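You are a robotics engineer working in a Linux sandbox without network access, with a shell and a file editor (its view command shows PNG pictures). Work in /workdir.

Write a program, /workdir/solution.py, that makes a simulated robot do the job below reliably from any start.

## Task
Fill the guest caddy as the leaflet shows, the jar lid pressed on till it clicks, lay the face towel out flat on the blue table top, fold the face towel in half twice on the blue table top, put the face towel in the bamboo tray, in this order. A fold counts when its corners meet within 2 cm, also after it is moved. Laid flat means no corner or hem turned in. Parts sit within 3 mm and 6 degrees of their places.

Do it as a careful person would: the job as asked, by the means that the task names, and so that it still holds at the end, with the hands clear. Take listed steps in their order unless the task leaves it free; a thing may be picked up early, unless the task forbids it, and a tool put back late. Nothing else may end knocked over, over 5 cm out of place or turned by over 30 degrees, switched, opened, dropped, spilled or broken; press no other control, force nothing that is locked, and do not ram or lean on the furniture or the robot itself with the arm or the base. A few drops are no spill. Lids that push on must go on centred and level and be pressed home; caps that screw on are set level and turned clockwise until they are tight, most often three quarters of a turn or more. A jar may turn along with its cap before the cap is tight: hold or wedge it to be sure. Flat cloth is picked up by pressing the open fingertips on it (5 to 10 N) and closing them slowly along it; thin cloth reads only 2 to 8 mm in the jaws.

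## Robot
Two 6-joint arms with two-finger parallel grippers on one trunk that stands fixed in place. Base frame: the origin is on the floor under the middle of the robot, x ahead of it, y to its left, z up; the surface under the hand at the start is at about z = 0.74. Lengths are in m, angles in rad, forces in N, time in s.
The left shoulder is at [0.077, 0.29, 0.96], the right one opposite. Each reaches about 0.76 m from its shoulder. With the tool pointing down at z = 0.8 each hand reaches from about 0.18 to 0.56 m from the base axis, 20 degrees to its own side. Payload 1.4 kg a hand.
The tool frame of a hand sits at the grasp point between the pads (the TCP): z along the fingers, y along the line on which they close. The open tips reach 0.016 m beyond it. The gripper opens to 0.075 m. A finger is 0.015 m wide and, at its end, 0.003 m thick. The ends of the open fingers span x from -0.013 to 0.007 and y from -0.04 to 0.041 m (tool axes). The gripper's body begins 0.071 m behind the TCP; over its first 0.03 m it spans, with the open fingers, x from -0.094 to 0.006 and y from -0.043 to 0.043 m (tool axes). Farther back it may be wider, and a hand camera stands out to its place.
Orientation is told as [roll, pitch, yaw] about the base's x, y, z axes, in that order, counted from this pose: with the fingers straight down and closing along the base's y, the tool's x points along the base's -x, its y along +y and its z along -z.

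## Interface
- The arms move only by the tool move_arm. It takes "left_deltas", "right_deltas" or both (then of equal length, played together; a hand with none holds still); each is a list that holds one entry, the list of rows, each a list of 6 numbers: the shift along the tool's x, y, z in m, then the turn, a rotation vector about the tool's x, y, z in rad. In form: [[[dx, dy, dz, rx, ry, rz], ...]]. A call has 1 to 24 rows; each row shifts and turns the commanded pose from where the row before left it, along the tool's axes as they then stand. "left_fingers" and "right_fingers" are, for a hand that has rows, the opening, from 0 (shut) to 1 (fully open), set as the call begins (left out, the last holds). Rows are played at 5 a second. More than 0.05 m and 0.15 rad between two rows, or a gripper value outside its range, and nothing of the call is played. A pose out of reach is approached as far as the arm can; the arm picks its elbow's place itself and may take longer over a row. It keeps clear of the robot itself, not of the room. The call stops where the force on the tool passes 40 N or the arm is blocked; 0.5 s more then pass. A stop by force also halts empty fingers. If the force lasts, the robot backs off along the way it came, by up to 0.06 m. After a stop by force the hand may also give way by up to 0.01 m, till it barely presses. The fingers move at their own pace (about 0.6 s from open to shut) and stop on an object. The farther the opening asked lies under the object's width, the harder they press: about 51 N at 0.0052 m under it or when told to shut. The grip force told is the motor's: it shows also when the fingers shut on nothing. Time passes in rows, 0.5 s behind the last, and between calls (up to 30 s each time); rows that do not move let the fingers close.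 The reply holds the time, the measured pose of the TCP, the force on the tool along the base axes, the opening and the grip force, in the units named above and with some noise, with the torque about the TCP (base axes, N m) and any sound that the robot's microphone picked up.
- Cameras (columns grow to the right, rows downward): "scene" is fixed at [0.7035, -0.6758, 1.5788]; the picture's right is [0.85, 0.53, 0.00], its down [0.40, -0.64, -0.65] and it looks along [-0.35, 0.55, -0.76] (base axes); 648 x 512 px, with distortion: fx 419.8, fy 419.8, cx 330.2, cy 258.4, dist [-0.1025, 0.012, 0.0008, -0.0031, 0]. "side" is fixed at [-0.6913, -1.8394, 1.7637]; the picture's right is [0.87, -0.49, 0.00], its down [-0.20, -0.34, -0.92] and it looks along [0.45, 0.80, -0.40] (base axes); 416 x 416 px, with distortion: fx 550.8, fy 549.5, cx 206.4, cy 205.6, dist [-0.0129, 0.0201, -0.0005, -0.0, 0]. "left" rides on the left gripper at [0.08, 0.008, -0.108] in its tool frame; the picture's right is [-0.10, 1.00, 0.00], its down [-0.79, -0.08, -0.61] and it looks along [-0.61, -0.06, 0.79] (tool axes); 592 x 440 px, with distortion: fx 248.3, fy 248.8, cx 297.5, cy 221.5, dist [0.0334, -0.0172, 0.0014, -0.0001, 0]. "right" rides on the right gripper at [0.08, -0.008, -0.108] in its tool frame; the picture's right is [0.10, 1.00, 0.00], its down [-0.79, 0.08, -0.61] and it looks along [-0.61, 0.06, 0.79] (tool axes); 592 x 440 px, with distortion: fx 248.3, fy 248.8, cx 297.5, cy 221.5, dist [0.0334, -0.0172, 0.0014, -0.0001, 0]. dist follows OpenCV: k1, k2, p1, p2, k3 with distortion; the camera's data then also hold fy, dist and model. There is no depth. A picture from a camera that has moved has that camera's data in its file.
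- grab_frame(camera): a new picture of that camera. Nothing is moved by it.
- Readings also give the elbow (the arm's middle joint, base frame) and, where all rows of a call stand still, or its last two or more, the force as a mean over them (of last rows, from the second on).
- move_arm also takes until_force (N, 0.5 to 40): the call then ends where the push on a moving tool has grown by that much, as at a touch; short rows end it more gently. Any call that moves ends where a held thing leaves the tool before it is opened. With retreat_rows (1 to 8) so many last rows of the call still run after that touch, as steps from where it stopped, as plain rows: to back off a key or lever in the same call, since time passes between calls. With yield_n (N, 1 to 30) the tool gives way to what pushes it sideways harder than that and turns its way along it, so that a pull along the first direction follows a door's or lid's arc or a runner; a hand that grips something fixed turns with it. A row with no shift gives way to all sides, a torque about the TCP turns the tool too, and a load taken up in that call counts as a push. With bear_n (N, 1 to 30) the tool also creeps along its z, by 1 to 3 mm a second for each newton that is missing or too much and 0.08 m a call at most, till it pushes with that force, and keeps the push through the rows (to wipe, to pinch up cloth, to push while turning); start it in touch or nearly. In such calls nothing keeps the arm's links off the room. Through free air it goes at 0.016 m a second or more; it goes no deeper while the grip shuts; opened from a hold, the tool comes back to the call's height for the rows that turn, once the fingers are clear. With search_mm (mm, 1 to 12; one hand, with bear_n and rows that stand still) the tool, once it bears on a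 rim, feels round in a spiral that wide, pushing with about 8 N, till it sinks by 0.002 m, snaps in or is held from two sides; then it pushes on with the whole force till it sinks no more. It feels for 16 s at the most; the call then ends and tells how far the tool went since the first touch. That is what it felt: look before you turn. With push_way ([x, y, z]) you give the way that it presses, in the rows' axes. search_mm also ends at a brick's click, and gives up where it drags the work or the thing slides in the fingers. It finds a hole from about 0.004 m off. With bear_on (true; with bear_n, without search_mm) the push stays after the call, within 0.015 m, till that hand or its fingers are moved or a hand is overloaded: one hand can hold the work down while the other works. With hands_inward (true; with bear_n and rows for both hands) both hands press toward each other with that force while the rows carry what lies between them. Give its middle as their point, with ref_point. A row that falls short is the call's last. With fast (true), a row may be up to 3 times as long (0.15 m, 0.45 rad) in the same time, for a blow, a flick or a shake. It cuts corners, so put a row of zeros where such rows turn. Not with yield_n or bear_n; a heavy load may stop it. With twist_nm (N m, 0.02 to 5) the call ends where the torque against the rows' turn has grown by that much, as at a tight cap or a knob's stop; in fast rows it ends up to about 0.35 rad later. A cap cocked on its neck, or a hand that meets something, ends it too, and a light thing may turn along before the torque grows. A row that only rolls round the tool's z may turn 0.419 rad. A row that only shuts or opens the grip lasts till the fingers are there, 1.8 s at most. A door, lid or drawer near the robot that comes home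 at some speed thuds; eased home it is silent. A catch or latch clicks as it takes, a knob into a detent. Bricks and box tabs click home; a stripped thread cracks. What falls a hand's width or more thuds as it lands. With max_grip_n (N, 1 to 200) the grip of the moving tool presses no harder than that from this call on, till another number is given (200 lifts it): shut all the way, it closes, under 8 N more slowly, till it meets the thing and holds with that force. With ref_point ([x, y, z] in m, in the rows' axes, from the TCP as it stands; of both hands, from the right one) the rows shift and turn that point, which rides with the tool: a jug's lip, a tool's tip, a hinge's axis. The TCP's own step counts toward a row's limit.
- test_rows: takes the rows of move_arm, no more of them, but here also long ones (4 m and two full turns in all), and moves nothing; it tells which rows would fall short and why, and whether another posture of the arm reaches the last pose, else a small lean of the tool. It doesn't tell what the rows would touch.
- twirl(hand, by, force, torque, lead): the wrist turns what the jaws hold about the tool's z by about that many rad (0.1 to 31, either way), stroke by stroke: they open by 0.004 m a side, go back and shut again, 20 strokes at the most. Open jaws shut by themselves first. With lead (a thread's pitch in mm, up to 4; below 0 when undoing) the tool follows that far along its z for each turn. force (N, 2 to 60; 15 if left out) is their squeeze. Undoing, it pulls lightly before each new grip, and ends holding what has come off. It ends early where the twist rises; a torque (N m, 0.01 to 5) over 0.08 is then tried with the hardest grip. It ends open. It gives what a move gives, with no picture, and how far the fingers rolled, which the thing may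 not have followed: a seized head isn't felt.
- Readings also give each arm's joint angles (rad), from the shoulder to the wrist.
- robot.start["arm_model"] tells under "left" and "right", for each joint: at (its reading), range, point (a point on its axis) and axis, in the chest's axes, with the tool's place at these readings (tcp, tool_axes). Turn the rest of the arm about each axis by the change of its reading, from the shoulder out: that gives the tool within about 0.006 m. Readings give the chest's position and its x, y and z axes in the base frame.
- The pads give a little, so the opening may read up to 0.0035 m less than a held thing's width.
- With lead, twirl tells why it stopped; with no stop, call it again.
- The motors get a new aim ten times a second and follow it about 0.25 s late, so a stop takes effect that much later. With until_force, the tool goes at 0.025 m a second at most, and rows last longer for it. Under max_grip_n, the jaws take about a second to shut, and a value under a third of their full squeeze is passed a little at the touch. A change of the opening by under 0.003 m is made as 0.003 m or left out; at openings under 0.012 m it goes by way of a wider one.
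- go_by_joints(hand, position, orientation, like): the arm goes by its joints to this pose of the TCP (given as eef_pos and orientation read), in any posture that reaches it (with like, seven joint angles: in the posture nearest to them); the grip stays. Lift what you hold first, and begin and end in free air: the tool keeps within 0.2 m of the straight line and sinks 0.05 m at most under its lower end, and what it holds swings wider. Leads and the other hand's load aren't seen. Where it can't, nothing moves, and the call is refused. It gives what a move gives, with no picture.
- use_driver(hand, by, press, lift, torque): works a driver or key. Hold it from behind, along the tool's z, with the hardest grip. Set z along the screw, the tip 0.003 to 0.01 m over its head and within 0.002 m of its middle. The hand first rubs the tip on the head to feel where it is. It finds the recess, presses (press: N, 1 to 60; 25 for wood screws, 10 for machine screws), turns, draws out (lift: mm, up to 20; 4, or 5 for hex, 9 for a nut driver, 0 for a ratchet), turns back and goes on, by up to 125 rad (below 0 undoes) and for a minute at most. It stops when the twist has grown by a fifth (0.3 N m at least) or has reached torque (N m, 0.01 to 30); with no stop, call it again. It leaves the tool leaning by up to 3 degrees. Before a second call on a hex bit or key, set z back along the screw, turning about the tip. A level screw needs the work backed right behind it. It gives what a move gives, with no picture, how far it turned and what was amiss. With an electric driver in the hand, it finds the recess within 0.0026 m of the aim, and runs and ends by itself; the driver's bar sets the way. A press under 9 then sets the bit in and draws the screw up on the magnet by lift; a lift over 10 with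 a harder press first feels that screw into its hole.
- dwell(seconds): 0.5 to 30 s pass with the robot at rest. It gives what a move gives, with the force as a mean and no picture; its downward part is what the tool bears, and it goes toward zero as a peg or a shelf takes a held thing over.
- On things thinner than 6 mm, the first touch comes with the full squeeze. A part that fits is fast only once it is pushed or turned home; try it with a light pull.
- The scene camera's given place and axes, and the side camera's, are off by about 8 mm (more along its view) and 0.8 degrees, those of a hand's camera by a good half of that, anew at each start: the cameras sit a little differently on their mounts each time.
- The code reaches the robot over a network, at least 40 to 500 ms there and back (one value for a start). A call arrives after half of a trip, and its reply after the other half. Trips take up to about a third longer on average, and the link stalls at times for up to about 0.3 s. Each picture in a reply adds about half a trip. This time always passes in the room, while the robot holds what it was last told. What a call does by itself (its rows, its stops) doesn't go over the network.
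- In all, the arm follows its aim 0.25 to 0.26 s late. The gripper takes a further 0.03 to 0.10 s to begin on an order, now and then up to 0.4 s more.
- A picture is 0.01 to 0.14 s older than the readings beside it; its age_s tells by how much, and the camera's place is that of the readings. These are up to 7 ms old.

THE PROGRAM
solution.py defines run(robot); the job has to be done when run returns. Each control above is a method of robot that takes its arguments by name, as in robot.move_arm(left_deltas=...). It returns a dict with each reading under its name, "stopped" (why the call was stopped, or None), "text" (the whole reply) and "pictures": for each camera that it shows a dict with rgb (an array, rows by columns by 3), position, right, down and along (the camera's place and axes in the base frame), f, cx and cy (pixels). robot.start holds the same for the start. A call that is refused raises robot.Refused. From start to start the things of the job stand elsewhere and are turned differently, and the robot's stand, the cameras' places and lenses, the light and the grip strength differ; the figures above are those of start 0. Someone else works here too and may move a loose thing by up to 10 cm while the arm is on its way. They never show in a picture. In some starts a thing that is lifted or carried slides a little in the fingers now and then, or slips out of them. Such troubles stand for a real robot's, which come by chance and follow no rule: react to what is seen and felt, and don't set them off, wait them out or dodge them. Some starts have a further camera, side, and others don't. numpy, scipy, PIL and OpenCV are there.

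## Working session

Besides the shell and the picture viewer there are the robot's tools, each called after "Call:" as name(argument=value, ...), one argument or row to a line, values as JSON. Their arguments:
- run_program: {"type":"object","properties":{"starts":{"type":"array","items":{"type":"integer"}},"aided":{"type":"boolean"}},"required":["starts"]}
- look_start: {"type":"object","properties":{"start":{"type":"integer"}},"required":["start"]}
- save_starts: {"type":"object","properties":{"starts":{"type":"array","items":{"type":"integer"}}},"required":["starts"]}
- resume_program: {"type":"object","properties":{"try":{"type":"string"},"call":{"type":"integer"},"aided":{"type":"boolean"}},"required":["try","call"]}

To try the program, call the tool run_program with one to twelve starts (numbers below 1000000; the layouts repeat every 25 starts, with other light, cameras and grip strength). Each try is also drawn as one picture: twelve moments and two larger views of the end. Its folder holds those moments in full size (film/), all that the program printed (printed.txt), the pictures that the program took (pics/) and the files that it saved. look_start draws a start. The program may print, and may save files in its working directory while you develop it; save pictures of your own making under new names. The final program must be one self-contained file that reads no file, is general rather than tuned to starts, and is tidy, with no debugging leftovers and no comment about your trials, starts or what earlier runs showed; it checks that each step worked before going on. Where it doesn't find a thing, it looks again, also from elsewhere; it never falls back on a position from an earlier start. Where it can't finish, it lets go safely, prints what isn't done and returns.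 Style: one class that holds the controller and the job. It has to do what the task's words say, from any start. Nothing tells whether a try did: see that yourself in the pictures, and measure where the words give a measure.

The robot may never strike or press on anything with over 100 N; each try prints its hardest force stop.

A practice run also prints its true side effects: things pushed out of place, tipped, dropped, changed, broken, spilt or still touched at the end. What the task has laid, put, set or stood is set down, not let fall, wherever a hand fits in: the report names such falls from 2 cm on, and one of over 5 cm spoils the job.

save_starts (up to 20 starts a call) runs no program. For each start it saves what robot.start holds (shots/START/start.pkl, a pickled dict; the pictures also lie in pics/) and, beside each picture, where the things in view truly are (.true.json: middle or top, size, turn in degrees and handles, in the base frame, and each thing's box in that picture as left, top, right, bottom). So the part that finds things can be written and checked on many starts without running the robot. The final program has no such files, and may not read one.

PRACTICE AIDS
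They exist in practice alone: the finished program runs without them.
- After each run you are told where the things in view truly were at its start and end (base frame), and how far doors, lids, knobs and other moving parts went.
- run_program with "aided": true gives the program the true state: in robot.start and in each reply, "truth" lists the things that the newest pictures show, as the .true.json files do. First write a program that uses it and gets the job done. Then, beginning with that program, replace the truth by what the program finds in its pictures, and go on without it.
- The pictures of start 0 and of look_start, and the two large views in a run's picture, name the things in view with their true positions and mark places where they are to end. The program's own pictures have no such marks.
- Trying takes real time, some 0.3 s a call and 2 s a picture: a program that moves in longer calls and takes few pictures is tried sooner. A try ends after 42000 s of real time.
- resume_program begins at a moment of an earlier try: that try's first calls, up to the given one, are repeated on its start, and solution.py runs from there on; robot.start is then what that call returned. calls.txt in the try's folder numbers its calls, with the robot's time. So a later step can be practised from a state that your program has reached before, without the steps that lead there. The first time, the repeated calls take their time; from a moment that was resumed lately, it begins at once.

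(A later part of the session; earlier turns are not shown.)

```bash
cd /workdir; python dev/folds.py 048 | sed -E 's/fold_once\{drops:.*\]\}//' | cut -c1-260; grep -E " f1\.(c|p|e)" runs/048_start6/log.txt | cut -c1-200
```

```text
31 (0,2,1)  
  flat sides 284,293,295,293 skew 6 pinch 2,-25 -3,25 moved 20,20,-20,-21 j3.8,3.8 | F1@113 L 6,0 R 14,0 len 296,296 
    scoop 6,-4 j4.6 F2@134 free A moved 0,0; Bf 14,1 Bh 12,-6 Ah 10,7 w14 | scoop j8.8 T@156 Bf 12,-6 Bh 17,-8 Ah 18,5 w19
40 (0,1,2)  
  flat sides 281,291,298,294 skew -5 pinch 2,-26 0,26 moved 18,18,-22,-18 j3.9,3.9 | F1@172 L 12,4 R 8,6 len 298,296 
    scoop 6,4 j2.3 F2@193 free A moved 3,12; Bf 6,8 Bh 7,10 Ah 28,211 w213 | scoop j3.1 T@220 Bf 21,-10 Bh -227,127 Ah -256,6 w283
51 (0,2,1)  
  flat sides 285,289,298,293 skew -3 pinch 5,-32 10,21 moved 34,30,-12,-37 j3.7,3.4 | F1@133 L -26,16 R 11,11 len 293,298 
    scoop -26,-2 j2.6 F2@154 free A moved 3,5; Bf 10,13 Bh -16,-5 Ah 41,213 w225 | scoop j6.1 T@181 Bf -42,24 Bh 34,-138 Ah -71,85 w246
6 (1,0,2)  
  flat sides 289,297,296,291 skew -3 pinch 0,-25 6,23 moved 20,22,-21,-20 j3.7,3.1 | F1@98 L 9,0 R 5,6 len 297,292 
    scoop 14,1 j3.4 F2@119 free A moved 2,7; Bf 5,5 Bh 10,2 Ah 2,20 w20 | scoop j8.2 T@140 Bf 5,-5 Bh 16,-6 Ah 11,8 w17
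76 (0,1,2)  
  flat sides 287,292,296,298 skew -6 pinch -2,-23 6,25 moved 17,28,-15,-25 j3.8,3.5 | F1@98 L 5,5 R 8,4 len 295,296 
    scoop 3,5 j6.4 F2@119 free A moved -1,-1; Bf 9,4 Bh 8,4 Ah 4,24 w24 | scoop j8.4 T@140 Bf 8,-5 Bh 12,-4 Ah 10,8 w13
81 (2,0,1)  
  flat sides 289,295,296,289 skew 3 pinch -1,-24 9,30 moved 14,30,-25,-21 j4.0,3.7 | F1@118 L 7,4 R 11,3 len 295,296 
    scoop 7,-6 j5.6 F2@138 free A moved 1,2; Bf 10,5 Bh 8,-5 Ah 8,14 w19 | scoop j8.1 T@160 Bf 9,-5 Bh 13,-6 Ah 18,11 w21
90 (1,0,2)  
  flat sides 280,291,299,296 skew -5 pinch 1,-22 6,25 moved 19,21,-11,-23 j3.8,8.4 | F1@78 L 45,10 R 101,15 len 239,237
[74 148] f1.p1 [[497, 121, 743], [502, -175, 743], [248, -185, 744], [246, 113, 743]] open 0.9 near [251, 254, 254, 251] wide 395 [3.7, 3.1] [[372, 91, 758], [380, -153, 758]]
[77 156] f1.c3 [[509, 140, 763], [612, -136, 765], [609, -141, 761], [503, 134, 762]] open 0.13 near [8, 6, 6, 8] wide 298 [3.7, 3.1] []
[79 159] f1.c5 [[509, 143, 743], [602, -134, 744], [597, -141, 743], [497, 138, 743]] open 0.32 near [13, 9, 9, 13] wide 297 [3.7, 3.1] []
[81 163] f1.c7 [[443, 120, 746], [528, -160, 745], [524, -167, 743], [432, 117, 743]] open 0.5 near [11, 8, 8, 11] wide 299 [3.7, 2.7] [[327, 57, 757], [396, -176, 755]]
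[84 171] f1.c9 [[488, 134, 775], [583, -144, 775], [580, -150, 771], [481, 128, 774]] open 0.14 near [9, 7, 7, 9] wide 299 [3.7, 3.1] []
[86 174] f1.c11 [[480, 134, 745], [577, -141, 744], [572, -149, 743], [467, 129, 743]] open 0.31 near [14, 9, 9, 14] wide 298 [3.7, 2.7] []
[88 178] f1.c13 [[443, 120, 746], [528, -160, 745], [524, -167, 743], [432, 117, 743]] open 0.5 near [11, 8, 8, 11] wide 299 [3.7, 2.7] [[327, 57, 757], [395, -175, 755]]
[91 186] f1.c15 [[541, 151, 777], [643, -124, 776], [641, -131, 770], [538, 145, 774]] open 0.15 near [7, 7, 7, 7] wide 299 [3.7, 3.1] []
[93 189] f1.c17 [[517, 144, 743], [605, -133, 743], [600, -141, 743], [503, 140, 744]] open 0.36 near [15, 9, 9, 15] wide 297 [3.7, 2.7] []
[95 193] f1.c19 [[448, 119, 747], [527, -162, 745], [524, -169, 743], [439, 116, 743]] open 0.51 near [9, 8, 8, 9] wide 298 [3.7, 2.7] [[329, 55, 757], [394, -176, 753]]
[98 198] f1.end [[448, 119, 747], [528, -162, 745], [525, -169, 743], [439, 116, 743]] open 0.52 near [9, 8, 8, 9] wide 298 [29.6, 29.9] []
```

```bash
cd /workdir; cat > dev/drops.py <<'E'
import re,glob,ast,sys,numpy as np
def I(v): return ','.join('%d'%x for x in np.round(v))
for d in sorted(glob.glob('/workdir/runs/%s_start*'%sys.argv[1])):
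    s=d.split('start')[1]; o=None; out=[]
    for l in open(d+'/log.txt'):
        m=re.search(r'VARIANT \((.*)\)',l)
        if m: order=[int(x) for x in m[1].split(',')]
        m=re.match(r'\[(\d+) \d+\] (\S+) (\[\[.*?\]\]) open (\S+) .*wide (\d+) \[(.*?)\] (.*)',l)
        if 'STEP f1' in l:
            k=np.argsort(np.arctan2(*(c-c.mean(0))[:,1::-1].T)); o=np.roll(k,-np.argmin(c[k,:2]@[1,-1])); n=0
        if not m: continue
        c=np.array(ast.literal_eval(m[3]),float)
        if o is None or not m[2].startswith('f1.c'): continue
        a=c[o]; u=(a[0]+a[3]-a[1]-a[2])[:2]; u/=np.linalg.norm(u); R=np.array([[u[1],-u[0]],u])
        if n%3==0: out.append('\n   v%d hang dz %s'%(order[n//3],I((a[3,2]-a[0,2],a[2,2]-a[1,2]))))
        if n%3==2: out.append('L %s R %s'%(I(R@(a[3]-a[0])[:2]),I(R@(a[2]-a[1])[:2])))
        n+=1
    if out: print(s,*out)
E
python dev/drops.py 048; grep -E " f1\.|near|TROUB|look|see_t" runs/048_start90/log.txt | tail -12| cut -c1-240;  grep -E " f1\.[p]|near|TROUB|look|see_t" runs/048_start51/log.txt | sed -n 8,22p| cut -c1-240
```

```text
31 
   v0 hang dz 2,1 L 7,0 R 14,3 
   v2 hang dz 3,3 L 7,0 R 10,2 
   v1 hang dz 0,2 L 6,0 R 13,1
40 
   v0 hang dz -3,7 L 14,3 R 7,6 
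   v1 hang dz -3,6 L 16,4 R 8,4 
   v2 hang dz 1,6 L 12,4 R 8,6
51 
   v0 hang dz 27,1 L -32,20 R 12,17 
   v2 hang dz 29,15 L -28,14 R 1,12 
   v1 hang dz 22,4 L -27,16 R 9,12
6 
   v1 hang dz 1,4 L 11,0 R 6,5 
   v0 hang dz 1,4 L 11,0 R 6,5 
   v2 hang dz 3,6 L 9,0 R 5,6
76 
   v0 hang dz 1,-5 L 8,7 R 5,4 
   v1 hang dz 2,4 L 4,6 R 9,2 
   v2 hang dz 2,3 L 5,5 R 8,4
81 
   v2 hang dz 3,3 L 9,1 R 9,2 
   v0 hang dz 0,1 L 8,2 R 9,4 
   v1 hang dz -3,-3 L 7,4 R 11,3
[63 131] see_towel neat [0] seen 1.00 area 0.0852 [[238, 143], [229, -148], [516, -166], [534, 126]] sides [291, 288, 293, 296] missing [7, 1, 5, 5] misfit 5 hems [0.1, 0.1, 0.3]
[65 137] near left [232, 139] [-7, -4]
[65 137] near left [534, 129] [1, 3]
[66 137] near right [213, -144] [-16, 3]
[66 137] near right [516, -167] [0, -1]
[68 139] near left [232, 139] [0, 0]
[68 139] near left [535, 130] [1, 1]
[69 139] near right [214, -144] [1, 1]
[69 139] near right [516, -165] [0, 2]
[76 153] f1.p1 [[510, 134, 743], [501, -163, 743], [243, -156, 746], [256, 137, 743]] open 0.91 near [254, 258, 258, 254] wide 394 [3.8, 8.4] [[385, 110, 758], [374, -132, 754]]
[77 159] TROUBLE f1 stopped in row 24 (right hand): the held thing left the tool; the commanded pose is now the measured one
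[78 159] f1.end [[557, 174, 793], [587, -56, 743], [486, -72, 747], [512, 164, 779]] open 0.26 near [46, 102, 102, 46] wide 256 [3.8, 0.0] []
[48 86] lay.p1 [[581, -108, 745], [555, -244, 743], [529, -288, 751], [407, -117, 750]] open 0.32 near [138, 51, 51, 174] wide 210 [3.8, 3.0] [[403, -136, 752], [531, -286, 753]]
[51 95] lay.c3 [[654, 8, 793], [644, -270, 790], [643, -250, 1042], [634, -5, 1040]] open 0.12 near [24, 20, 20, 24] wide 278 [3.8, 2.9] []
[53 102] lay.c5 [[584, 14, 743], [598, -284, 743], [313, -257, 754], [322, -6, 758]] open 0.93 near [263, 286, 251, 251] wide 392 [3.7, 2.7] [[320, -23, 756], [317, -259, 753]]
[56 106] lay.end [[585, 14, 743], [598, -284, 743], [303, -285, 743], [294, -7, 748]] open 0.99 near [292, 295, 278, 278] wide 411 [29.8, 29.8] []
[78 138] lay.p1 [[566, 10, 743], [572, -286, 743], [311, -277, 759], [309, -6, 754]] open 0.94 near [257, 261, 261, 257] wide 384 [4.0, 2.6] [[309, -23, 754], [310, -276, 760]]
[81 147] lay.c3 [[647, 20, 798], [675, -267, 782], [670, -260, 1058], [657, -7, 1038]] open 0.14 near [29, 9, 9, 29] wide 288 [3.8, 2.6] []
[84 155] lay.c5 [[594, 7, 743], [590, -290, 743], [322, -267, 754], [331, -2, 756]] open 0.96 near [263, 269, 265, 263] wide 387 [3.8, 2.6] [[330, -20, 756], [323, -264, 755]]
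[87 160] lay.end [[594, 7, 743], [589, -291, 743], [300, -285, 743], [301, 0, 744]] open 1.0 near [293, 289, 285, 285] wide 414 [29.9, 29.4] []
[98 188] look [[594, 7, 743], [589, -291, 743], [300, -285, 743], [301, 0, 744]] open 1.0 near [293, 289, 285, 285] wide 414 [75.0, 75.0] []
[98 188] see_towel neat [0] seen 1.00 area 0.0855 [[300, 4], [298, -287], [590, -290], [592, 6]] sides [291, 293, 296, 292] missing [4, 3, 5, 5] misfit 4 hems [0.0, 0.3, 0.3]
[100 195] near left [293, 0] [-7, -4]
[100 195] near left [593, 7] [1, 1]
[101 195] near right [294, -289] [-4, -1]
[101 195] near right [593, -295] [3, -6]
[110 210] f1.p1 [[557, 16, 743], [577, -280, 743], [330, -292, 743], [335, 0, 743]] open 0.85 near [223, 247, 247, 223] wide 383 [3.7, 3.4] [[453, -28, 756], [454, -267, 757]]
```

```bash
cd /workdir; cat dev/lib.py; cat dev/t_cl2.py | head -40; ls runs/048_start26/ runs/048_start26/pics | head -40; sed -n 1,30p runs/048_start26/log.txt | cut -c1-200
```

```text
import glob,sys,pickle,json,os,time
sys.path.insert(0,'/workdir/dev')
open('/tmp/all.py','w').write(''.join(open(_f).read() for _f in sorted(glob.glob('/workdir/src/*.py'))))
exec(compile(open('/tmp/all.py').read(),'/tmp/all.py','exec'))
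from cam import load, truth
from montage import montage
np.set_printoptions(precision=2,suppress=True,linewidth=200)
NAMES={'soap dish':'dish','guest soap':'soap','balm jar':'jar','jar lid':'lid','lotion bottle':'bottle','tooth mug':'mug','guest caddy':'caddy','bamboo tray':'tray','leaflet':'leaflet'}
def rpy(o): return Rotation.from_euler('xyz',o).as_matrix()@DOWN
def bgr(v): return np.ascontiguousarray(np.clip(v['rgb'] if isinstance(v,dict) else v.rgb,0,255).astype(np.uint8)[...,::-1])
def true_pose(t):
    return np.array([t['centre'][0],t['centre'][1],t['foot_top_z'][0]]),yawed(np.radians(t['yaw']+90))
def big(v,s=3): return cv2.resize(bgr(v),None,fx=s,fy=s,interpolation=cv2.INTER_CUBIC)
def dots(o,uv,s=3,col=(0,0,255),r=1):
    for a in np.reshape(uv,(-1,2)):
        if np.abs(a).max()<5000: cv2.circle(o,tuple(((a+0.5)*s-0.5).round().astype(int).tolist()),r,col,-1)

def log(*a): print(*a)
def run_log(r):
    D=pickle.load(open(glob.glob(f'/workdir/runs/{r}/log.pkl')[0],'rb'))
    for n,kw,rr in D['calls']:
        for p in (rr.get('pictures') or {}).values(): p['rgb']=cv2.imdecode(p['rgb'],1)
    return D
class Fake:
    def __init__(s,start): s.start=start
    def grab_frame(s,camera): return s.r
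def replay(r,upto=None):
    "yields (call number, job, view, reply) for each hand picture"
    D=run_log(r); rb=Fake(D['start']); J=GuestCaddyJob(rb)
    for i,(n,kw,rr) in enumerate(D['calls'][:upto]):
        if n=='grab_frame':
            if kw['camera'] in HANDS: rb.r=rr; yield i+1,J,J.look(kw['camera']),rr
        elif 'left_eef_pos' in rr: J.reading=rr
def top(views,c,half=0.25,z=0.744,s=1000):
    g=np.moveaxis(np.mgrid[c[0]+half:c[0]-half:-1/s,c[1]+half:c[1]-half:-1/s],0,-1)
    ims=[sample(v.rgb,project(v,np.dstack([g,np.full(g.shape[:2],z)]))) for v in views]
    o=np.ascontiguousarray(np.max(ims,0).astype(np.uint8)[...,::-1])
    return o,(lambda p:((np.array(c[:2])+half-np.array(p)[...,:2])*s)[...,::-1])
def towel_truth(rr): return next((t for t in rr.get('truth') or [] if t['name']=='face towel'),None)
def draw_cloth(views,cl,t=None,half=0.22):
    o,px=top(views,cl.middle,half)
    dots(o,px(cl.points[cl.seen][::4]),1,(0,255,0),0); dots(o,px(cl.points[~cl.seen][::4]),1,(0,0,255),1)
    for c in cloth_corners(cl):
        cv2.line(o,tuple(px(c.xy).astype(int).tolist()),tuple(px(c.xy+.03*c.inward).astype(int).tolist()),(255,0,0),2); cv2.putText(o,'%.1f'%c.doubt,tuple((px(c.xy-.01*c.inward)+[-20,0]).astype(int).tolist()),0,.4,(120,0,0),1)
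    H=hems(cl)[:2]
    for k,h in enumerate(H):
        a,b=[px(e.xy).astype(int) for e in h.ends]; cv2.line(o,tuple(a.tolist()),tuple(b.tolist()),(255,0,255),2-k); cv2.putText(o,'%.1f'%h.doubt,tuple(((a+b)//2).tolist()),0,.5,(0,0,0),2)
    if t:
        for i,c in enumerate(t['own_corners']): dots(o,px(c),1,(0,0,255),3); cv2.putText(o,str(i),tuple((px(c)+4).astype(int).tolist()),0,.5,(0,0,255),1)
    return o
def layout(s):
    T={}
    for k in (s%25+25,s%25):
        if k<40: T.update(truth(k))
    return T
class Replayer:
    "feeds a run's logged replies to the present code, whatever it asks; stops at the first call of another kind"
    Refused=RuntimeError
    def __init__(s,r): s.D=run_log(r); s.start=s.D['start']; s.i=0
def states(r):
    return pickle.load(open(f'/workdir/runs/{r}/states.pkl','rb'))
def job_at(D,S,k):
    "the job as it was just before grab_frame call k, with a robot that returns that picture"
    J=GuestCaddyJob.__new__(GuestCaddyJob); vars(J).update(pickle.loads(S[k])); J.robot=Fake(D['start']); J.robot.r=D['calls'][k-1][2]
    if 'arms' not in D: D['arms']=GuestCaddyJob(J.robot).arms
    J.arms=D['arms']; return J
def restore(r,call,D=None):
    D=D or run_log(r); J=job_at(D,states(r),call)
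    return J,D['calls'][call-1][1]['camera'],J.robot.r
def overlay(J,v,s=2,crop=(0,300)):
    o=big(v,s)
    for n,t in J.things.items():
        if n in J.held: g=J.held[n]; t=Record(p=v.tcp+v.tool@g.p,axes=v.tool@g.axes)
        if overlap(v,n,v.dark.astype(np.float32),v.dark*0,t.p,t.axes)[1]<.05: continue
        pts=bright_edges(v,n,t.p,t.axes)[0] if len(SHAPES[n].edges) else outline(v,n,t.p,t.axes)[0]
        dots(o,project(v,pts),s,(0,0,255) if n in J.held else (255,0,0),1)
    return o[crop[0]*s:crop[1]*s]
# top views of the run of hand pictures that ends at or before a call, with true corners: half cols run_start:call[:maxviews] ...
from lib import *
C={}
def views_at(a):
    r,n,*m=a.split(':'); n=int(n); r=r.replace("_","_start"); m=int(m[0]) if m else 6
    D=C[r]=C.get(r) or run_log(r); calls=D['calls']; V=[]; t=None
    isv=lambda n:calls[n-1][0]=='grab_frame' and calls[n-1][1]['camera'] in HANDS
    while not isv(n): n-=1
    while len(V)<m:
        J,h,rr=restore(r,n,D); V.insert(0,J.look(h)); t=t or towel_truth(rr)
        k=next((k for k in (2,3) if isv(n-k) and not isv(n-1)),None)
        if k is None or isv(n-k-1): break
        n-=k
    return J,V,t
if __name__=='__main__':
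    ims=[];labs=[]
    half=float(sys.argv[1]); cols=int(sys.argv[2])
    for a in sys.argv[3:]:
        J,V,t=views_at(a); cl=cloth_outline(V)
        if cl is None: print(a,'none'); continue
        print(a,[(v.hand,v.place.round(2).tolist(),v.landmarks) for v in V])
        ims.append(draw_cloth(V[:1],cl,t,half)); labs.append(f'{a} {len(V)}')
    montage(ims,cols,'view/a.png',1.0,None,labs)
runs/048_start26/:
calls.txt
film
film.png
log.pkl
log.txt
pics
printed.txt
solution.py
states.pkl

runs/048_start26/pics:
000_left.json
000_left.png
000_right.json
000_right.png
000_scene.json
000_scene.png
000_side.json
000_side.png
002_left.json
002_left.png
003_right.json
003_right.png
006_left.json
006_left.png
007_right.json
007_right.png
010_left.json
010_left.png
011_right.json
011_right.png
013_left.json
013_left.png
014_right.json
014_right.png
015_scene.json
015_scene.png
017_right.json
017_right.png
[0 0] cwd /workdir/runs/048_start26
[0 0] VARIANT (1, 0, 2)
[0 0] VARIANT fold_once {'drops': [(0.21, 0.0, ((0.2, 0.14), (0.14, 0.11)), 0.42, ((0.06, 0.05), (0.03, 0.028), (0.005, 0.018))), (0.17, 0.0, ((0.16, 0.14), (0.115, 0.1)), 0.42, ((0.055, 0.045), (0.02
[12 16] find ['caddy [-3.1, -0.0, 0.0] -0.0deg', 'tray none', np.float64(0.25373171338354394), [['caddy'], ['caddy', 'tray'], [], ['tray'], ['caddy'], ['tray'], ['caddy'], ['caddy']]]
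[19 29] look [[580, -107, 743], [553, -245, 743], [546, -296, 744], [394, -121, 749]] open 0.31 near [141, 51, 51, 187] wide 232 [75.0, 75.0] []
[19 29] see_towel neat [] seen 1.00 area 0.0323 [[366, -144], [424, -279], [548, -338], [620, -137]] sides [147, 136, 213, 255] missing [23, 11, 5, 21] misfit 32 hems [0.3, 6.5, 8.0]
[19 29] PATH E
[19 29] LAY {'left': ([405, -145], [-1.76, 0.45], [-1.59, 0.0]), 'right': ([544, -318], [0.01, 0.15], [-1.56, 0.0])}
[22 35] TROUBLE lay the towel is not where it was seen
[23 35] lay.end [[580, -107, 743], [553, -245, 743], [546, -296, 744], [394, -121, 749]] open 0.31 near [141, 51, 51, 187] wide 232 [41.8, 41.8] []
[23 35] STEP down
[24 37] grip [(0.0418, 0.0), (0.0418, 0.0)]
[26 38] down.end [[580, -107, 743], [553, -245, 743], [546, -296, 744], [394, -121, 749]] open 0.31 near [141, 51, 51, 187] wide 232 [41.8, 41.8] []
[34 55] look [[580, -107, 743], [553, -245, 743], [546, -296, 744], [394, -121, 749]] open 0.31 near [141, 51, 51, 187] wide 232 [75.0, 75.0] []
[34 55] see_towel neat [] seen 1.00 area 0.0317 [[368, -143], [423, -275], [543, -335], [625, -137]] sides [143, 135, 214, 256] missing [22, 10, 4, 24] misfit 31 hems [0.3, 6.4, 8.7]
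[34 55] PATH D
[34 55] LAY {'left': ([406, -144], [-1.75, 0.45], [-1.59, 0.0]), 'right': ([546, -317], [0.06, 0.15], [-1.56, 0.0])}
[37 61] TROUBLE lay the towel is not where it was seen
[38 61] lay.end [[580, -107, 743], [553, -245, 743], [546, -296, 744], [394, -121, 749]] open 0.31 near [141, 51, 51, 187] wide 232 [41.8, 41.8] []
[38 61] STEP down
[39 63] grip [(0.0418, 0.1), (0.0418, 0.1)]
[41 64] down.end [[580, -107, 743], [553, -245, 743], [546, -296, 744], [394, -121, 749]] open 0.31 near [141, 51, 51, 187] wide 232 [41.8, 41.8] []
[49 81] look [[580, -107, 743], [553, -245, 743], [546, -296, 744], [394, -121, 749]] open 0.31 near [141, 51, 51, 187] wide 232 [75.0, 75.0] []
[49 81] see_towel neat [] seen 1.00 area 0.0319 [[368, -142], [424, -276], [546, -335], [623, -137]] sides [145, 135, 213, 255] missing [22, 11, 3, 22] misfit 32 hems [0.3, 6.2, 8.2]
[49 81] PATH E
[49 81] LAY {'left': ([406, -144], [-1.75, 0.45], [-1.59, 0.0]), 'right': ([546, -317], [0.05, 0.15], [-1.56, 0.0])}
[52 87] TROUBLE lay the towel is not where it was seen
[53 87] lay.end [[580, -107, 743], [553, -245, 743], [546, -296, 744], [394, -121, 749]] open 0.31 near [141, 51, 51, 187] wide 232 [41.8, 41.8] []
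[53 87] STEP down
[54 89] grip [(0.0418, 0.0), (0.0418, 0.0)]
```

```bash
cd /workdir; cat > dev/t_heap.py <<'E'
# t_heap.py cols half run_start:call ... : single hand views laid on the table plane, with outline and true corners
from lib import *
C={}; ims=[]; labs=[]
for a in sys.argv[3:]:
    r,n=a.split(':'); r=r.replace('_','_start'); n=int(n)
    D=C[r]=C.get(r) or run_log(r); calls=D['calls']
    while not (calls[n-1][0]=='grab_frame' and calls[n-1][1]['camera'] in HANDS): n-=1
    J,h,rr=restore(r,n,D); v=J.look(h); cl=cloth_outline([v])
    t=next((towel_truth(c[2]) for c in calls[n-1:]+calls[n-1::-1] if towel_truth(c[2])),None)
    if cl is None: cl=Record(middle=np.mean(t['own_corners'],0)[:2],points=np.zeros((0,2)),seen=np.zeros(0,bool)); o,px=top([v],cl.middle,float(sys.argv[2]))
    else: o=draw_cloth([v],cl,t,float(sys.argv[2]))
    ims.append(o); labs.append(f'{a} {h} {v.place.round(2)}')
montage(ims,int(sys.argv[1]),'/workdir/view/a.png',1.0,None,labs)
E
cd dev; grep -n "grab_frame" ../runs/048_start26/calls.txt | sed -n 8,16p | cut -c1-100; python t_heap.py 3 .2 048_26:18 048_26:21 048_26:22 048_56:18 048_56:21 048_56:22
```

```text
12:12 16.2 s grab_frame
13:13 18.2 s grab_frame
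15:15 20.2 s grab_frame
18:18 29.5 s grab_frame
19:19 29.8 s grab_frame
21:21 35.0 s grab_frame
22:22 35.4 s grab_frame
23:23 35.6 s grab_frame
26:26 37.9 s grab_frame
```

View /workdir/view/a.png

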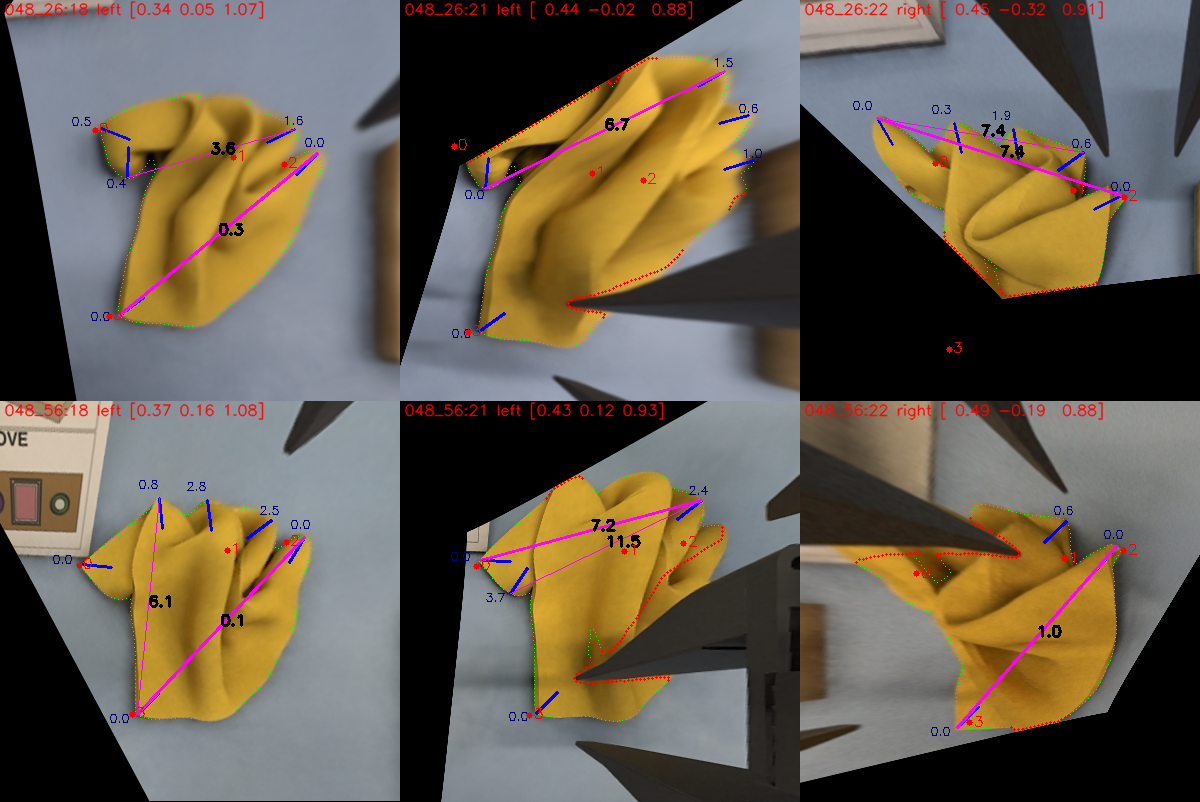

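```bash
cd /workdir; cat > dev/firsts.py <<'E'
import re,glob,ast,sys,numpy as np
def I(v): return ','.join('%d'%x for x in np.round(v))
for d in sorted(sum((glob.glob('/workdir/runs/%s_start*'%r) for r in sys.argv[1:]),[])):
    s=d.split('/')[-1].replace('start',''); c=None; st=0; tr=''
    try: L=open(d+'/log.txt').read().split('\n')
    except: continue
    for l in L:
        if ' LAY ' in l:
            try: pl=ast.literal_eval(l.split('LAY ')[1])
            except: break
            c0=c; st=1; tr=''
        if 'TROUBLE lay' in l: tr=l.split('TROUBLE lay')[1][:32]
        m=re.match(r'\[(\d+) \d+\] (\S+) (\[\[.*?\]\]) open (\S+) .*wide (\d+) \[(.*?)\] (.*)',l)
        if not m: continue
        c=np.array(ast.literal_eval(m[3]),float)
        if m[2].startswith('lay.p') and st==1 and c0 is not None and op<.4:
            tips=np.array(ast.literal_eval(m[7])); k=[int(np.argmin(np.linalg.norm((c0-t)[:,:2],axis=1))) for t in tips]
            o='%s@%s tw %4.1f %4.1f corners %s was %s now %s j %s'%(s,m[1],pl['left'][2][0]+.785,.785-pl['right'][2][0],k,I([np.linalg.norm((c0[i]-t)[:2]) for i,t in zip(k,tips)]),I([np.linalg.norm((c[i]-t)[:2]) for i,t in zip(k,tips)]),m[6]); st=2
        if m[2]=='lay.end' and st==2: print(o,'->',m[4],tr); st=0
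        if m[2] in('look','lay.end','down.end'): op=float(m[4])
E
python dev/firsts.py 040 041 042 043 044 045 046 047 048
```

```text
046_1@33 tw -0.8  0.8 corners [3, 2] was 20,21 now 18,23 j 4.3, 5.1 -> 0.96 
046_1@171 tw  0.8  2.3 corners [3, 2] was 22,87 now 24,65 j 2.7, 5.5 -> 0.47 
046_15@29 tw  0.8  2.3 corners [3, 2] was 28,12 now 10,11 j 3.1, 2.2 -> 0.99 
046_15@149 tw  0.8 -0.8 corners [1, 3] was 51,50 now 45,52 j 4.7, 4.3 -> 0.87 
046_26@33 tw -0.8  0.8 corners [3, 2] was 23,20 now 18,19 j 2.5, 4.3 -> 0.94 
046_31@29 tw  0.8  2.3 corners [3, 2] was 23,14 now 9,8 j 2.4, 2.1 -> 1.0 
046_31@149 tw  0.8  1.6 corners [2, 1] was 29,15 now 37,2 j 2.4, 2.8 -> 1.0 
046_32@37 tw -0.8  2.3 corners [3, 2] was 17,19 now 12,8 j 4.1, 2.6 -> 1.0 
046_51@34 tw -0.8  0.8 corners [3, 2] was 20,16 now 17,3 j 3.0, 3.5 -> 0.59 
046_56@28 tw -0.8  0.8 corners [3, 2] was 25,21 now 20,14 j 3.5, 3.8 -> 1.0 
046_56@156 tw  0.8 -0.8 corners [1, 3] was 76,45 now 71,35 j 4.3, 7.8 -> 0.61 
046_6@28 tw -0.8  0.8 corners [3, 2] was 22,22 now 16,14 j 2.7, 3.7 -> 0.97 
046_6@108 tw  0.8  1.6 corners [0, 3] was 102,52 now 95,52 j 3.1, 2.7 -> 0.81 
046_6@210 tw -0.8  1.6 corners [3, 1] was 96,53 now 81,50 j 3.7, 3.7 -> 0.5 
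046_65@32 tw  0.8  2.3 corners [3, 2] was 18,11 now 4,6 j 2.4, 2.8 -> 0.99 
046_65@197 tw  1.6 -0.8 corners [3, 1] was 36,23 now 36,25 j 4.9, 4.2 -> 0.48 
046_7@51 tw -0.8  2.3 corners [3, 2] was 24,22 now 18,10 j 4.4, 2.6 -> 0.93 
047_1@33 tw -0.8  0.8 corners [3, 2] was 19,21 now 16,22 j 3.9, 4.7 -> 0.88 
047_15@30 tw  0.8  2.3 corners [3, 2] was 30,7 now 11,13 j 3.1, 3.1 -> 0.99 
047_26@34 tw -0.8  0.8 corners [3, 2] was 36,17 now 28,19 j 3.1, 4.3 -> 0.86 
047_31@29 tw -0.8  1.6 corners [3, 2] was 25,14 now 17,10 j 3.5, 2.1 -> 0.34  stopped in row 3 (right hand): 
047_51@35 tw -0.8  0.8 corners [3, 2] was 22,18 now 17,11 j 2.6, 4.6 -> 0.6 
047_56@28 tw  0.8  2.3 corners [3, 2] was 23,15 now 4,9 j 2.7, 2.4 -> 0.99 
047_6@29 tw -0.8  0.8 corners [3, 2] was 24,23 now 19,10 j 3.4, 3.7 -> 0.99 
047_65@38 tw -0.8  1.6 corners [3, 2] was 17,12 now 7,8 j 3.5, 3.5 -> 1.0 
047_76@32 tw -0.8  0.8 corners [3, 2] was 23,17 now 18,15 j 3.5, 4.3 -> 0.91 
047_81@28 tw -0.8  1.6 corners [3, 2] was 20,14 now 11,11 j 3.4, 2.5 -> 1.0 
047_90@39 tw -0.8  1.6 corners [3, 2] was 25,7 now 23,8 j 3.8, 6.7 -> 0.95 
048_1@50 tw -0.8  1.6 corners [3, 2] was 18,19 now 12,2 j 3.9, 2.7 -> 0.99 
048_15@53 tw -0.8  1.6 corners [3, 2] was 18,11 now 13,6 j 3.4, 4.0 -> 0.94 
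048_26@92 tw -0.8  1.6 corners [3, 2] was 25,17 now 21,3 j 4.3, 2.8 -> 0.98 
048_31@37 tw -0.8  1.6 corners [3, 2] was 23,20 now 18,37 j 3.5, 3.2 -> 0.95 
048_40@93 tw -0.8  1.6 corners [3, 2] was 24,19 now 15,13 j 3.1, 4.7 -> 1.0 
048_51@48 tw -0.8  1.6 corners [3, 2] was 17,18 now 19,3 j 3.8, 3.0 -> 0.99 
048_56@29 tw -0.8  1.6 corners [3, 2] was 24,15 now 19,6 j 4.3, 1.9 -> 0.49  stopped in row 10 (right hand):
048_6@27 tw -0.8  1.6 corners [3, 2] was 19,18 now 12,7 j 3.4, 2.0 -> 1.0 
048_65@39 tw -0.8  1.6 corners [3, 2] was 22,15 now 17,6 j 3.8, 4.9 -> 0.98 
048_76@48 tw -0.8  2.3 corners [3, 2] was 22,20 now 14,10 j 3.5, 2.6 -> 1.0 
048_81@29 tw -0.8  1.6 corners [3, 2] was 21,19 now 17,5 j 3.4, 1.9 -> 0.35  stopped in row 3 (right hand): 
048_90@44 tw -0.8  1.6 corners [3, 2] was 19,17 now 13,25 j 3.8, 2.3 -> 0.99 
```

```bash
cd /workdir/dev; cat t_sc.py; grep -E "lay\.|LAY|near |see_t" ../runs/048_start15/log.txt | sed -n 7,40p | cut -c1-215
```

```text
# t_sc.py cols size RUN_start:call ... : crops of the last scene (or cam) picture at or before a call, centred on the towel, with true corners
from lib import *
cols,size=int(sys.argv[1]),int(sys.argv[2]); ims=[];labs=[];C={}
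for a in sys.argv[3:]:
    r,n,cam=(a.split(':')+['scene'])[:3]; r=r.replace('_','_start')
    if r not in C: C[r]=run_log(r)['calls']
    rr=next(x[2] for x in C[r][int(n)-1::-1] if x[0]=='grab_frame' and x[1]['camera']==cam); v=make_view(rr['pictures'][cam]); t=towel_truth(rr)
    px=project(v,np.array(t['own_corners'])); c=np.array(t.get('centre') or t['middle']); m=project(v,c); s=size/max(np.ptp(px,axis=0).max()*1.25+50,0.3*v.matrix[0,0]/norm(c-v.place))
    M=np.array([[s,0,size/2-s*m[0]],[0,s,size/2-s*m[1]]]); o=cv2.warpAffine(bgr(rr['pictures'][cam]),M,(size,size),flags=cv2.INTER_CUBIC)
    if os.environ.get('MK'):
      for i,p in enumerate(px*s+M[:,2]): dots(o,p,1,(0,0,255),2); cv2.putText(o,str(i),tuple((p+4).astype(int).tolist()),0,.5,(0,0,255),1)
    ims.append(o); labs.append(a)
montage(ims,cols,'view/a.png',1.0,None,labs)
[34 64] see_towel neat [] seen 1.00 area 0.0322 [[272, 25], [346, -95], [518, -56], [492, 124]] sides [141, 176, 182, 241] missing [13, 16, 21, 15] misfit 24 hems [0.6, 4.9, 5.3]
[34 64] LAY {'left': ([299, 31], [-1.35, 0.0], [-1.59, 0.0]), 'right': ([478, -75], [1.13, 0.15], [-0.78, 0.0])}
[53 96] lay.p1 [[452, 113, 743], [495, -24, 743], [474, -83, 762], [293, 42, 755]] open 0.36 near [144, 63, 63, 174] wide 220 [3.4, 4.0] [[296, 29, 758], [476, -77, 753]]
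[56 105] lay.c3 [[575, 132, 784], [566, -149, 806], [564, -117, 1054], [569, 133, 1039]] open 0.13 near [6, 32, 32, 6] wide 282 [3.1, 4.0] []
[59 113] lay.c5 [[530, 126, 743], [503, -171, 743], [255, -118, 765], [254, 128, 751]] open 0.9 near [276, 254, 246, 246] wide 389 [2.8, 4.0] [[253, 115, 754], [258, -113, 756]]
[62 117] lay.end [[531, 125, 743], [501, -171, 743], [226, -134, 763], [236, 135, 743]] open 0.94 near [295, 277, 269, 269] wide 405 [29.8, 29.8] []
[63 117] LAY {'left': ([247, 123], [-1.62, 0.0], [-1.59, 0.0]), 'right': ([243, -120], [0.7, -0.2], [0.79, 0.0])}
[72 139] lay.p1 [[507, 135, 743], [479, -161, 743], [238, -139, 785], [252, 120, 757]] open 0.83 near [255, 242, 242, 255] wide 384 [4.0, 4.7] [[251, 118, 759], [247, -104, 757]]
[75 148] lay.c3 [[636, 30, 800], [597, -102, 879], [564, -152, 1036], [595, 110, 1043]] open 0.18 near [90, 60, 60, 90] wide 264 [3.7, 4.7] []
[78 156] lay.c5 [[515, 65, 743], [392, -115, 743], [227, -165, 775], [257, 105, 754]] open 0.71 near [218, 172, 172, 258] wide 369 [3.7, 4.7] [[256, 105, 755], [240, -126, 755]]
[81 160] lay.end [[515, 65, 743], [392, -115, 743], [200, -156, 760], [227, 113, 743]] open 0.77 near [218, 196, 196, 270] wide 385 [29.8, 29.5] []
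[92 191] look [[515, 65, 743], [392, -115, 743], [200, -156, 760], [227, 113, 743]] open 0.77 near [218, 196, 196, 270] wide 385 [75.0, 75.0] []
[92 191] see_towel neat [] seen 1.00 area 0.0651 [[234, 130], [225, -112], [456, -177], [517, 65]] sides [242, 240, 249, 291] missing [14, 1, 28, 2] misfit 28 hems [0.1, 2.2, 2.6]
[92 191] LAY {'left': ([244, 103], [-1.53, 0.0], [-1.59, 0.0]), 'right': ([501, 56], [1.31, 0.6], [-1.56, -0.2])}
[101 209] lay.p1 [[498, 69, 749], [396, -110, 743], [199, -155, 759], [244, 107, 757]] open 0.73 near [206, 202, 202, 257] wide 374 [3.7, 1.9] [[244, 98, 760], [499, 59, 752]]
[104 220] lay.c3 [[581, -127, 1052], [570, -137, 801], [526, 140, 823], [570, 128, 1041]] open 0.18 near [15, 15, 46, 46] wide 280 [3.7, 1.5] []
[106 226] lay.c5 [[268, -134, 759], [483, -155, 757], [481, 140, 743], [254, 127, 753]] open 0.76 near [216, 216, 227, 227] wide 363 [3.7, 1.5] [[254, 117, 756], [253, -135, 756]]
[109 231] lay.end [[193, -111, 743], [483, -155, 757], [482, 140, 743], [256, 138, 743]] open 0.85 near [257, 293, 226, 226] wide 383 [29.5, 29.8] []
[123 267] look [[193, -111, 743], [483, -155, 757], [482, 140, 743], [256, 138, 743]] open 0.85 near [257, 293, 226, 226] wide 383 [75.0, 75.0] []
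[123 267] see_towel neat [] seen 1.00 area 0.0731 [[256, 114], [187, -122], [499, -156], [493, 141]] sides [246, 313, 297, 238] missing [3, 13, 8, 8] misfit 22 hems [0.1, 0.8, 1.5]
[123 267] LAY {'left': ([273, 125], [-1.6, 0.0], [-1.59, 0.0]), 'right': ([205, -105], [-1.08, -0.4], [-0.78, 0.0])}
[131 289] lay.p1 [[204, -102, 757], [468, -158, 756], [475, 136, 743], [272, 135, 764]] open 0.8 near [247, 270, 203, 203] wide 361 [4.3, 2.5] [[273, 126, 759], [206, -96, 759]]
[134 299] lay.c3 [[589, -116, 1054], [588, -103, 788], [513, 97, 836], [582, 132, 1042]] open 0.14 near [13, 13, 77, 77] wide 248 [4.3, 1.5] []
[136 305] lay.c5 [[251, -124, 754], [533, -93, 757], [415, 64, 743], [254, 128, 762]] open 0.75 near [249, 196, 173, 173] wide 356 [4.3, 1.5] [[254, 116, 755], [254, -118, 755]]
[139 314] lay.end [[244, -133, 747], [534, -93, 757], [415, 64, 743], [239, 129, 745]] open 0.81 near [261, 197, 188, 188] wide 369 [30.4, 29.5] []
```

```bash
cd /workdir; MK=1 python dev/t_sc.py 4 300 048_15:53 048_15:56 048_15:59 048_15:62 048_15:72 048_15:75 048_15:81 048_15:104 048_15:109 048_15:134 048_15:139 048_1:58
```

```text
(no output)
```

View /workdir/view/a.png

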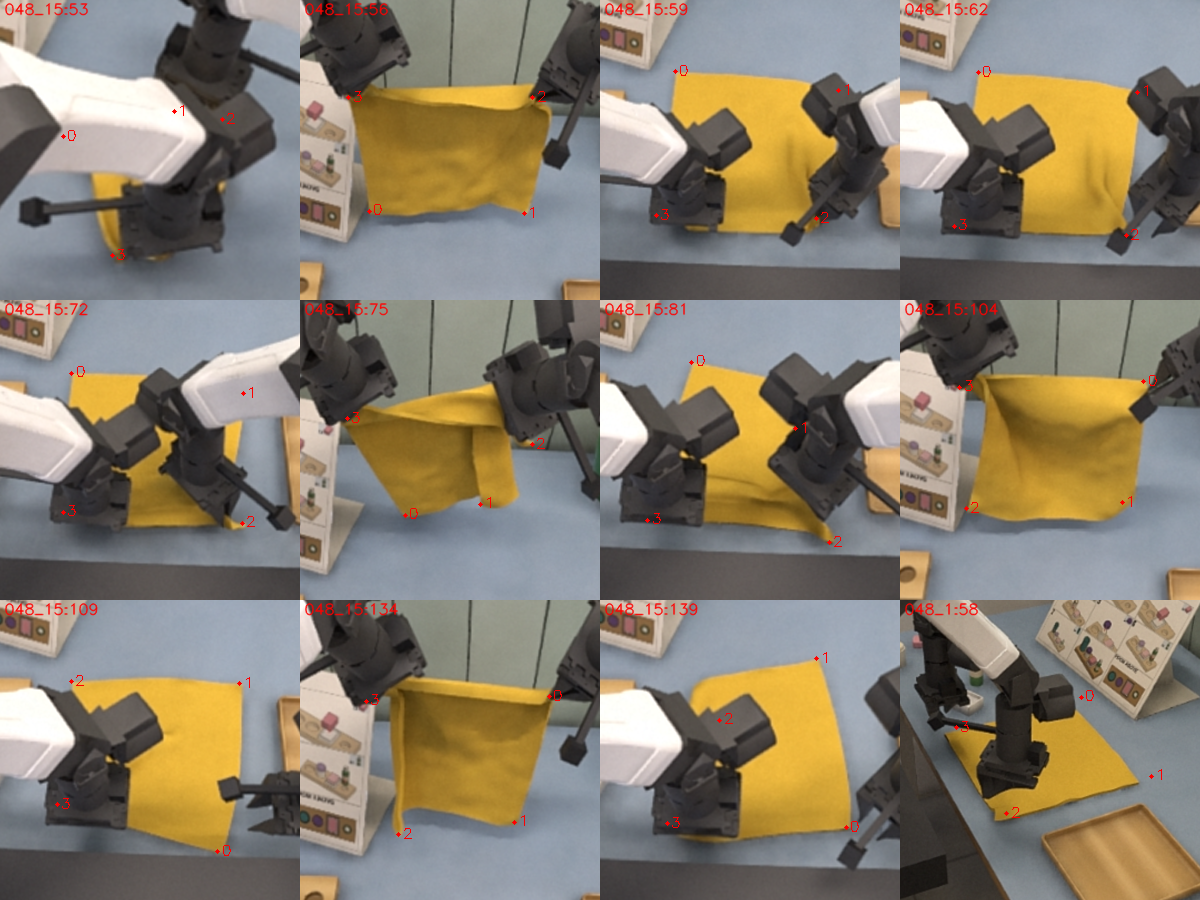

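```bash
cd /workdir; for s in 048_start1 048_start56 048_start40 048_start81; do echo $s; grep -E "see_towel|LAY|TROUBLE lay" runs/$s/log.txt | sed -E 's/\[\[.*\]\] sides/sides/' | cut -c1-170 | head -12; done; python dev/t_cl2.py .2 3 048_1:84 048_1:130 048_56:43 048_56:92 048_56:150 048_81:43 | cut -c1-150
```

```text
048_start1
[20 32] see_towel neat [] seen 1.00 area 0.0321 sides [146, 136, 213, 255] missing [22, 10, 3, 21] misfit 31 hems [0.4, 6.3, 8.2]
[20 32] LAY {'left': ([403, -143], [-1.75, 0.45], [-1.59, 0.0]), 'right': ([544, -317], [0.06, 0.15], [-1.56, 0.0])}
[23 39] TROUBLE lay the towel is not where it was seen
[35 60] see_towel neat [] seen 1.00 area 0.0307 sides [151, 142, 179, 251] missing [21, 16, 10, 9] misfit 36 hems [0.2, 7.3, 8.0]
[35 60] LAY {'left': ([404, -136], [-1.75, 0.45], [-1.59, 0.0]), 'right': ([549, -296], [0.93, 0.15], [-0.78, 0.0])}
[59 102] LAY {'left': ([317, -16], [-1.59, 0.0], [-1.59, 0.0]), 'right': ([310, -275], [-0.82, 0.0], [-0.78, 0.0])}
[70 120] TROUBLE lay stopped in row 10 (right hand): the held thing left the tool; the commanded pose is now the measured one
[84 147] see_towel neat [] seen 1.00 area 0.0576 sides [264, 141, 319, 281] missing [36, 2, 11, 23] misfit 25 hems [0.0, 0.0]
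[84 147] LAY {'left': ([575, 28], [-0.85, 0.45], [0.78, 0.0]), 'right': ([335, -30], [-0.14, 0.0], [0.79, 0.0])}
[117 206] TROUBLE lay missed the towel
[130 227] see_towel neat [] seen 1.00 area 0.0576 sides [249, 138, 320, 295] missing [15, 3, 7, 26] misfit 18 hems [0.0, 0.1, 4.4]
[130 227] LAY {'left': ([579, 39], [-0.9, 0.45], [0.78, 0.0]), 'right': ([332, -24], [-0.31, 0.0], [0.79, 0.0])}
048_start56
[19 31] see_towel neat [] seen 1.00 area 0.0293 sides [172, 159, 153, 223] missing [26, 24, 15, 19] misfit 24 hems [0.8, 6.1, 6.6]
[19 31] LAY {'left': ([416, 40], [-1.58, 0.0], [-1.59, 0.0]), 'right': ([564, -86], [0.92, 0.45], [-0.78, 0.0])}
[30 53] TROUBLE lay stopped in row 10 (right hand): the held thing left the tool; the commanded pose is now the measured one
[43 75] see_towel neat [] seen 1.00 area 0.0576 sides [214, 274, 207, 283] missing [7, 6, 15, 6] misfit 21 hems [0.6, 1.6, 9.4]
[43 75] LAY {'left': ([535, 122], [-1.0, 0.3], [0.78, -0.2]), 'right': ([264, 77], [-0.38, -0.2], [0.79, -0.2])}
[79 131] TROUBLE lay missed the towel
[92 150] see_towel neat [] seen 1.00 area 0.0594 sides [209, 280, 220, 284] missing [2, 7, 18, 9] misfit 21 hems [1.0, 1.3, 6.5]
[92 150] LAY {'left': ([519, 140], [-0.29, 0.15], [0.78, -0.2]), 'right': ([265, 78], [-0.45, 0.0], [0.79, -0.2])}
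[150 261] see_towel neat [] seen 1.00 area 0.0553 sides [264, 191, 295, 206] missing [1, 7, 7, 13] misfit 13 hems [0.1, 1.9, 2.6]
[150 261] LAY {'left': ([248, 78], [-1.52, 0.0], [-1.59, 0.0]), 'right': ([265, -175], [0.24, -0.2], [0.79, -0.2])}
[184 332] see_towel neat [] seen 1.00 area 0.0587 sides [296, 259, 240, 185] missing [7, 4, 5, 3] misfit 12 hems [1.1, 3.0, 3.9]
[184 332] LAY {'left': ([260, 109], [-1.67, 0.0], [-1.59, 0.0]), 'right': ([249, -168], [-1.45, 0.0], [-1.56, -0.2])}
048_start40
[23 37] see_towel neat [] seen 1.00 area 0.0312 sides [133, 179, 181, 236] missing [12, 14, 24, 12] misfit 23 hems [0.9, 5.3, 5.3]
[23 37] LAY {'left': ([299, 30], [-1.33, 0.0], [-1.59, 0.0]), 'right': ([477, -74], [1.08, 0.15], [-0.78, 0.0])}
[23 37] TROUBLE lay no clear way for the left and right hand
[37 67] see_towel neat [] seen 1.00 area 0.0298 sides [138, 167, 176, 229] missing [14, 14, 18, 0] misfit 20 hems [1.4, 3.7, 4.1]
[37 67] LAY {'left': ([299, 33], [-1.38, 0.0], [-1.59, 0.0]), 'right': ([464, -72], [1.13, 0.15], [-0.78, 0.0])}
[70 117] TROUBLE lay missed the towel
[83 137] see_towel neat [] seen 1.00 area 0.0349 sides [227, 142, 153, 258] missing [22, 26, 5, 7] misfit 33 hems [0.1, 3.0, 7.3]
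[83 137] LAY {'left': ([286, 33], [-1.14, 0.0], [-1.59, 0.0]), 'right': ([482, -88], [1.21, 0.15], [-0.78, 0.0])}
[102 176] LAY {'left': ([237, 114], [-1.51, 0.0], [-1.59, 0.0]), 'right': ([255, -138], [0.83, 0.0], [0.79, 0.0])}
[133 237] see_towel neat [0] seen 1.00 area 0.0844 sides [289, 291, 295, 287] missing [3, 1, 10, 3] misfit 8 hems [0.1, 0.2, 0.2]
[176 310] see_towel neat [1] seen 1.00 area 0.0446 sides [301, 148, 302, 148] missing [1, 2, 10, 4] misfit 7 hems [0.2, 0.8]
[199 345] see_towel neat [] seen 1.00 area 0.0284 sides [177, 147, 146, 243] missing [17, 1, 2, 8] misfit 14 hems [1.5, 2.4, 3.1]
048_start81
[19 33] see_towel neat [] seen 1.00 area 0.0289 sides [171, 159, 152, 219] missing [27, 23, 17, 17] misfit 24 hems [0.6, 6.2, 7.3]
[19 33] LAY {'left': ([415, 38], [-1.6, 0.0], [-1.59, 0.0]), 'right': ([567, -87], [1.11, 0.45], [-0.78, 0.0])}
[30 55] TROUBLE lay stopped in row 3 (right hand): the held thing left the tool; the commanded pose is now the measured one
[43 78] see_towel neat [] seen 1.00 area 0.0640 sides [308, 256, 176, 303] missing [27, 11, 3, 6] misfit 18 hems [0.2, 1.5, 2.4]
[43 78] LAY {'left': ([269, 91], [-1.21, 0.0], [-1.59, 0.0]), 'right': ([415, -133], [2.39, 0.0], [1.59, 0.0])}
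[74 145] see_towel neat [0] seen 1.00 area 0.0869 sides [297, 301, 296, 287] missing [0, 7, 7, 5] misfit 5 hems [0.0, 0.1, 0.2]
[122 236] see_towel neat [1] seen 1.00 area 0.0439 sides [299, 154, 304, 140] missing [4, 14, 11, 7] misfit 12 hems [0.5, 1.1]
[141 264] see_towel neat [2] seen 1.00 area 0.0230 sides [148, 146, 156, 160] missing [9, 7, 6, 7] misfit 6 hems [1.7, 1.7, 2.0]
[163 302] see_towel neat [2] seen 1.00 area 0.0244 sides [147, 172, 160, 151] missing [3, 6, 9, 10] misfit 7 hems [1.3, 2.4, 2.5]
048_1:84 [('right', [0.31, -0.26, 1.11], ['caddy']), ('left', [0.27, -0.09, 1.07], ['caddy'])]
048_1:130 [('right', [0.31, -0.26, 1.11], ['caddy']), ('left', [0.28, -0.09, 1.07], ['caddy'])]
048_56:43 [('right', [0.3, -0.13, 1.12], ['caddy']), ('left', [0.23, -0.02, 1.08], ['caddy'])]
048_56:92 [('right', [0.3, -0.13, 1.12], ['caddy']), ('left', [0.23, -0.02, 1.08], ['caddy'])]
048_56:150 [('right', [0.3, -0.13, 1.12], ['caddy']), ('left', [0.23, -0.07, 1.07], []), ('right', [0.23, -0.22, 1.13], ['caddy', 'tray']), ('left', [
048_81:43 [('right', [0.29, -0.14, 1.12], ['caddy']), ('left', [0.24, -0.06, 1.06], [])]
```

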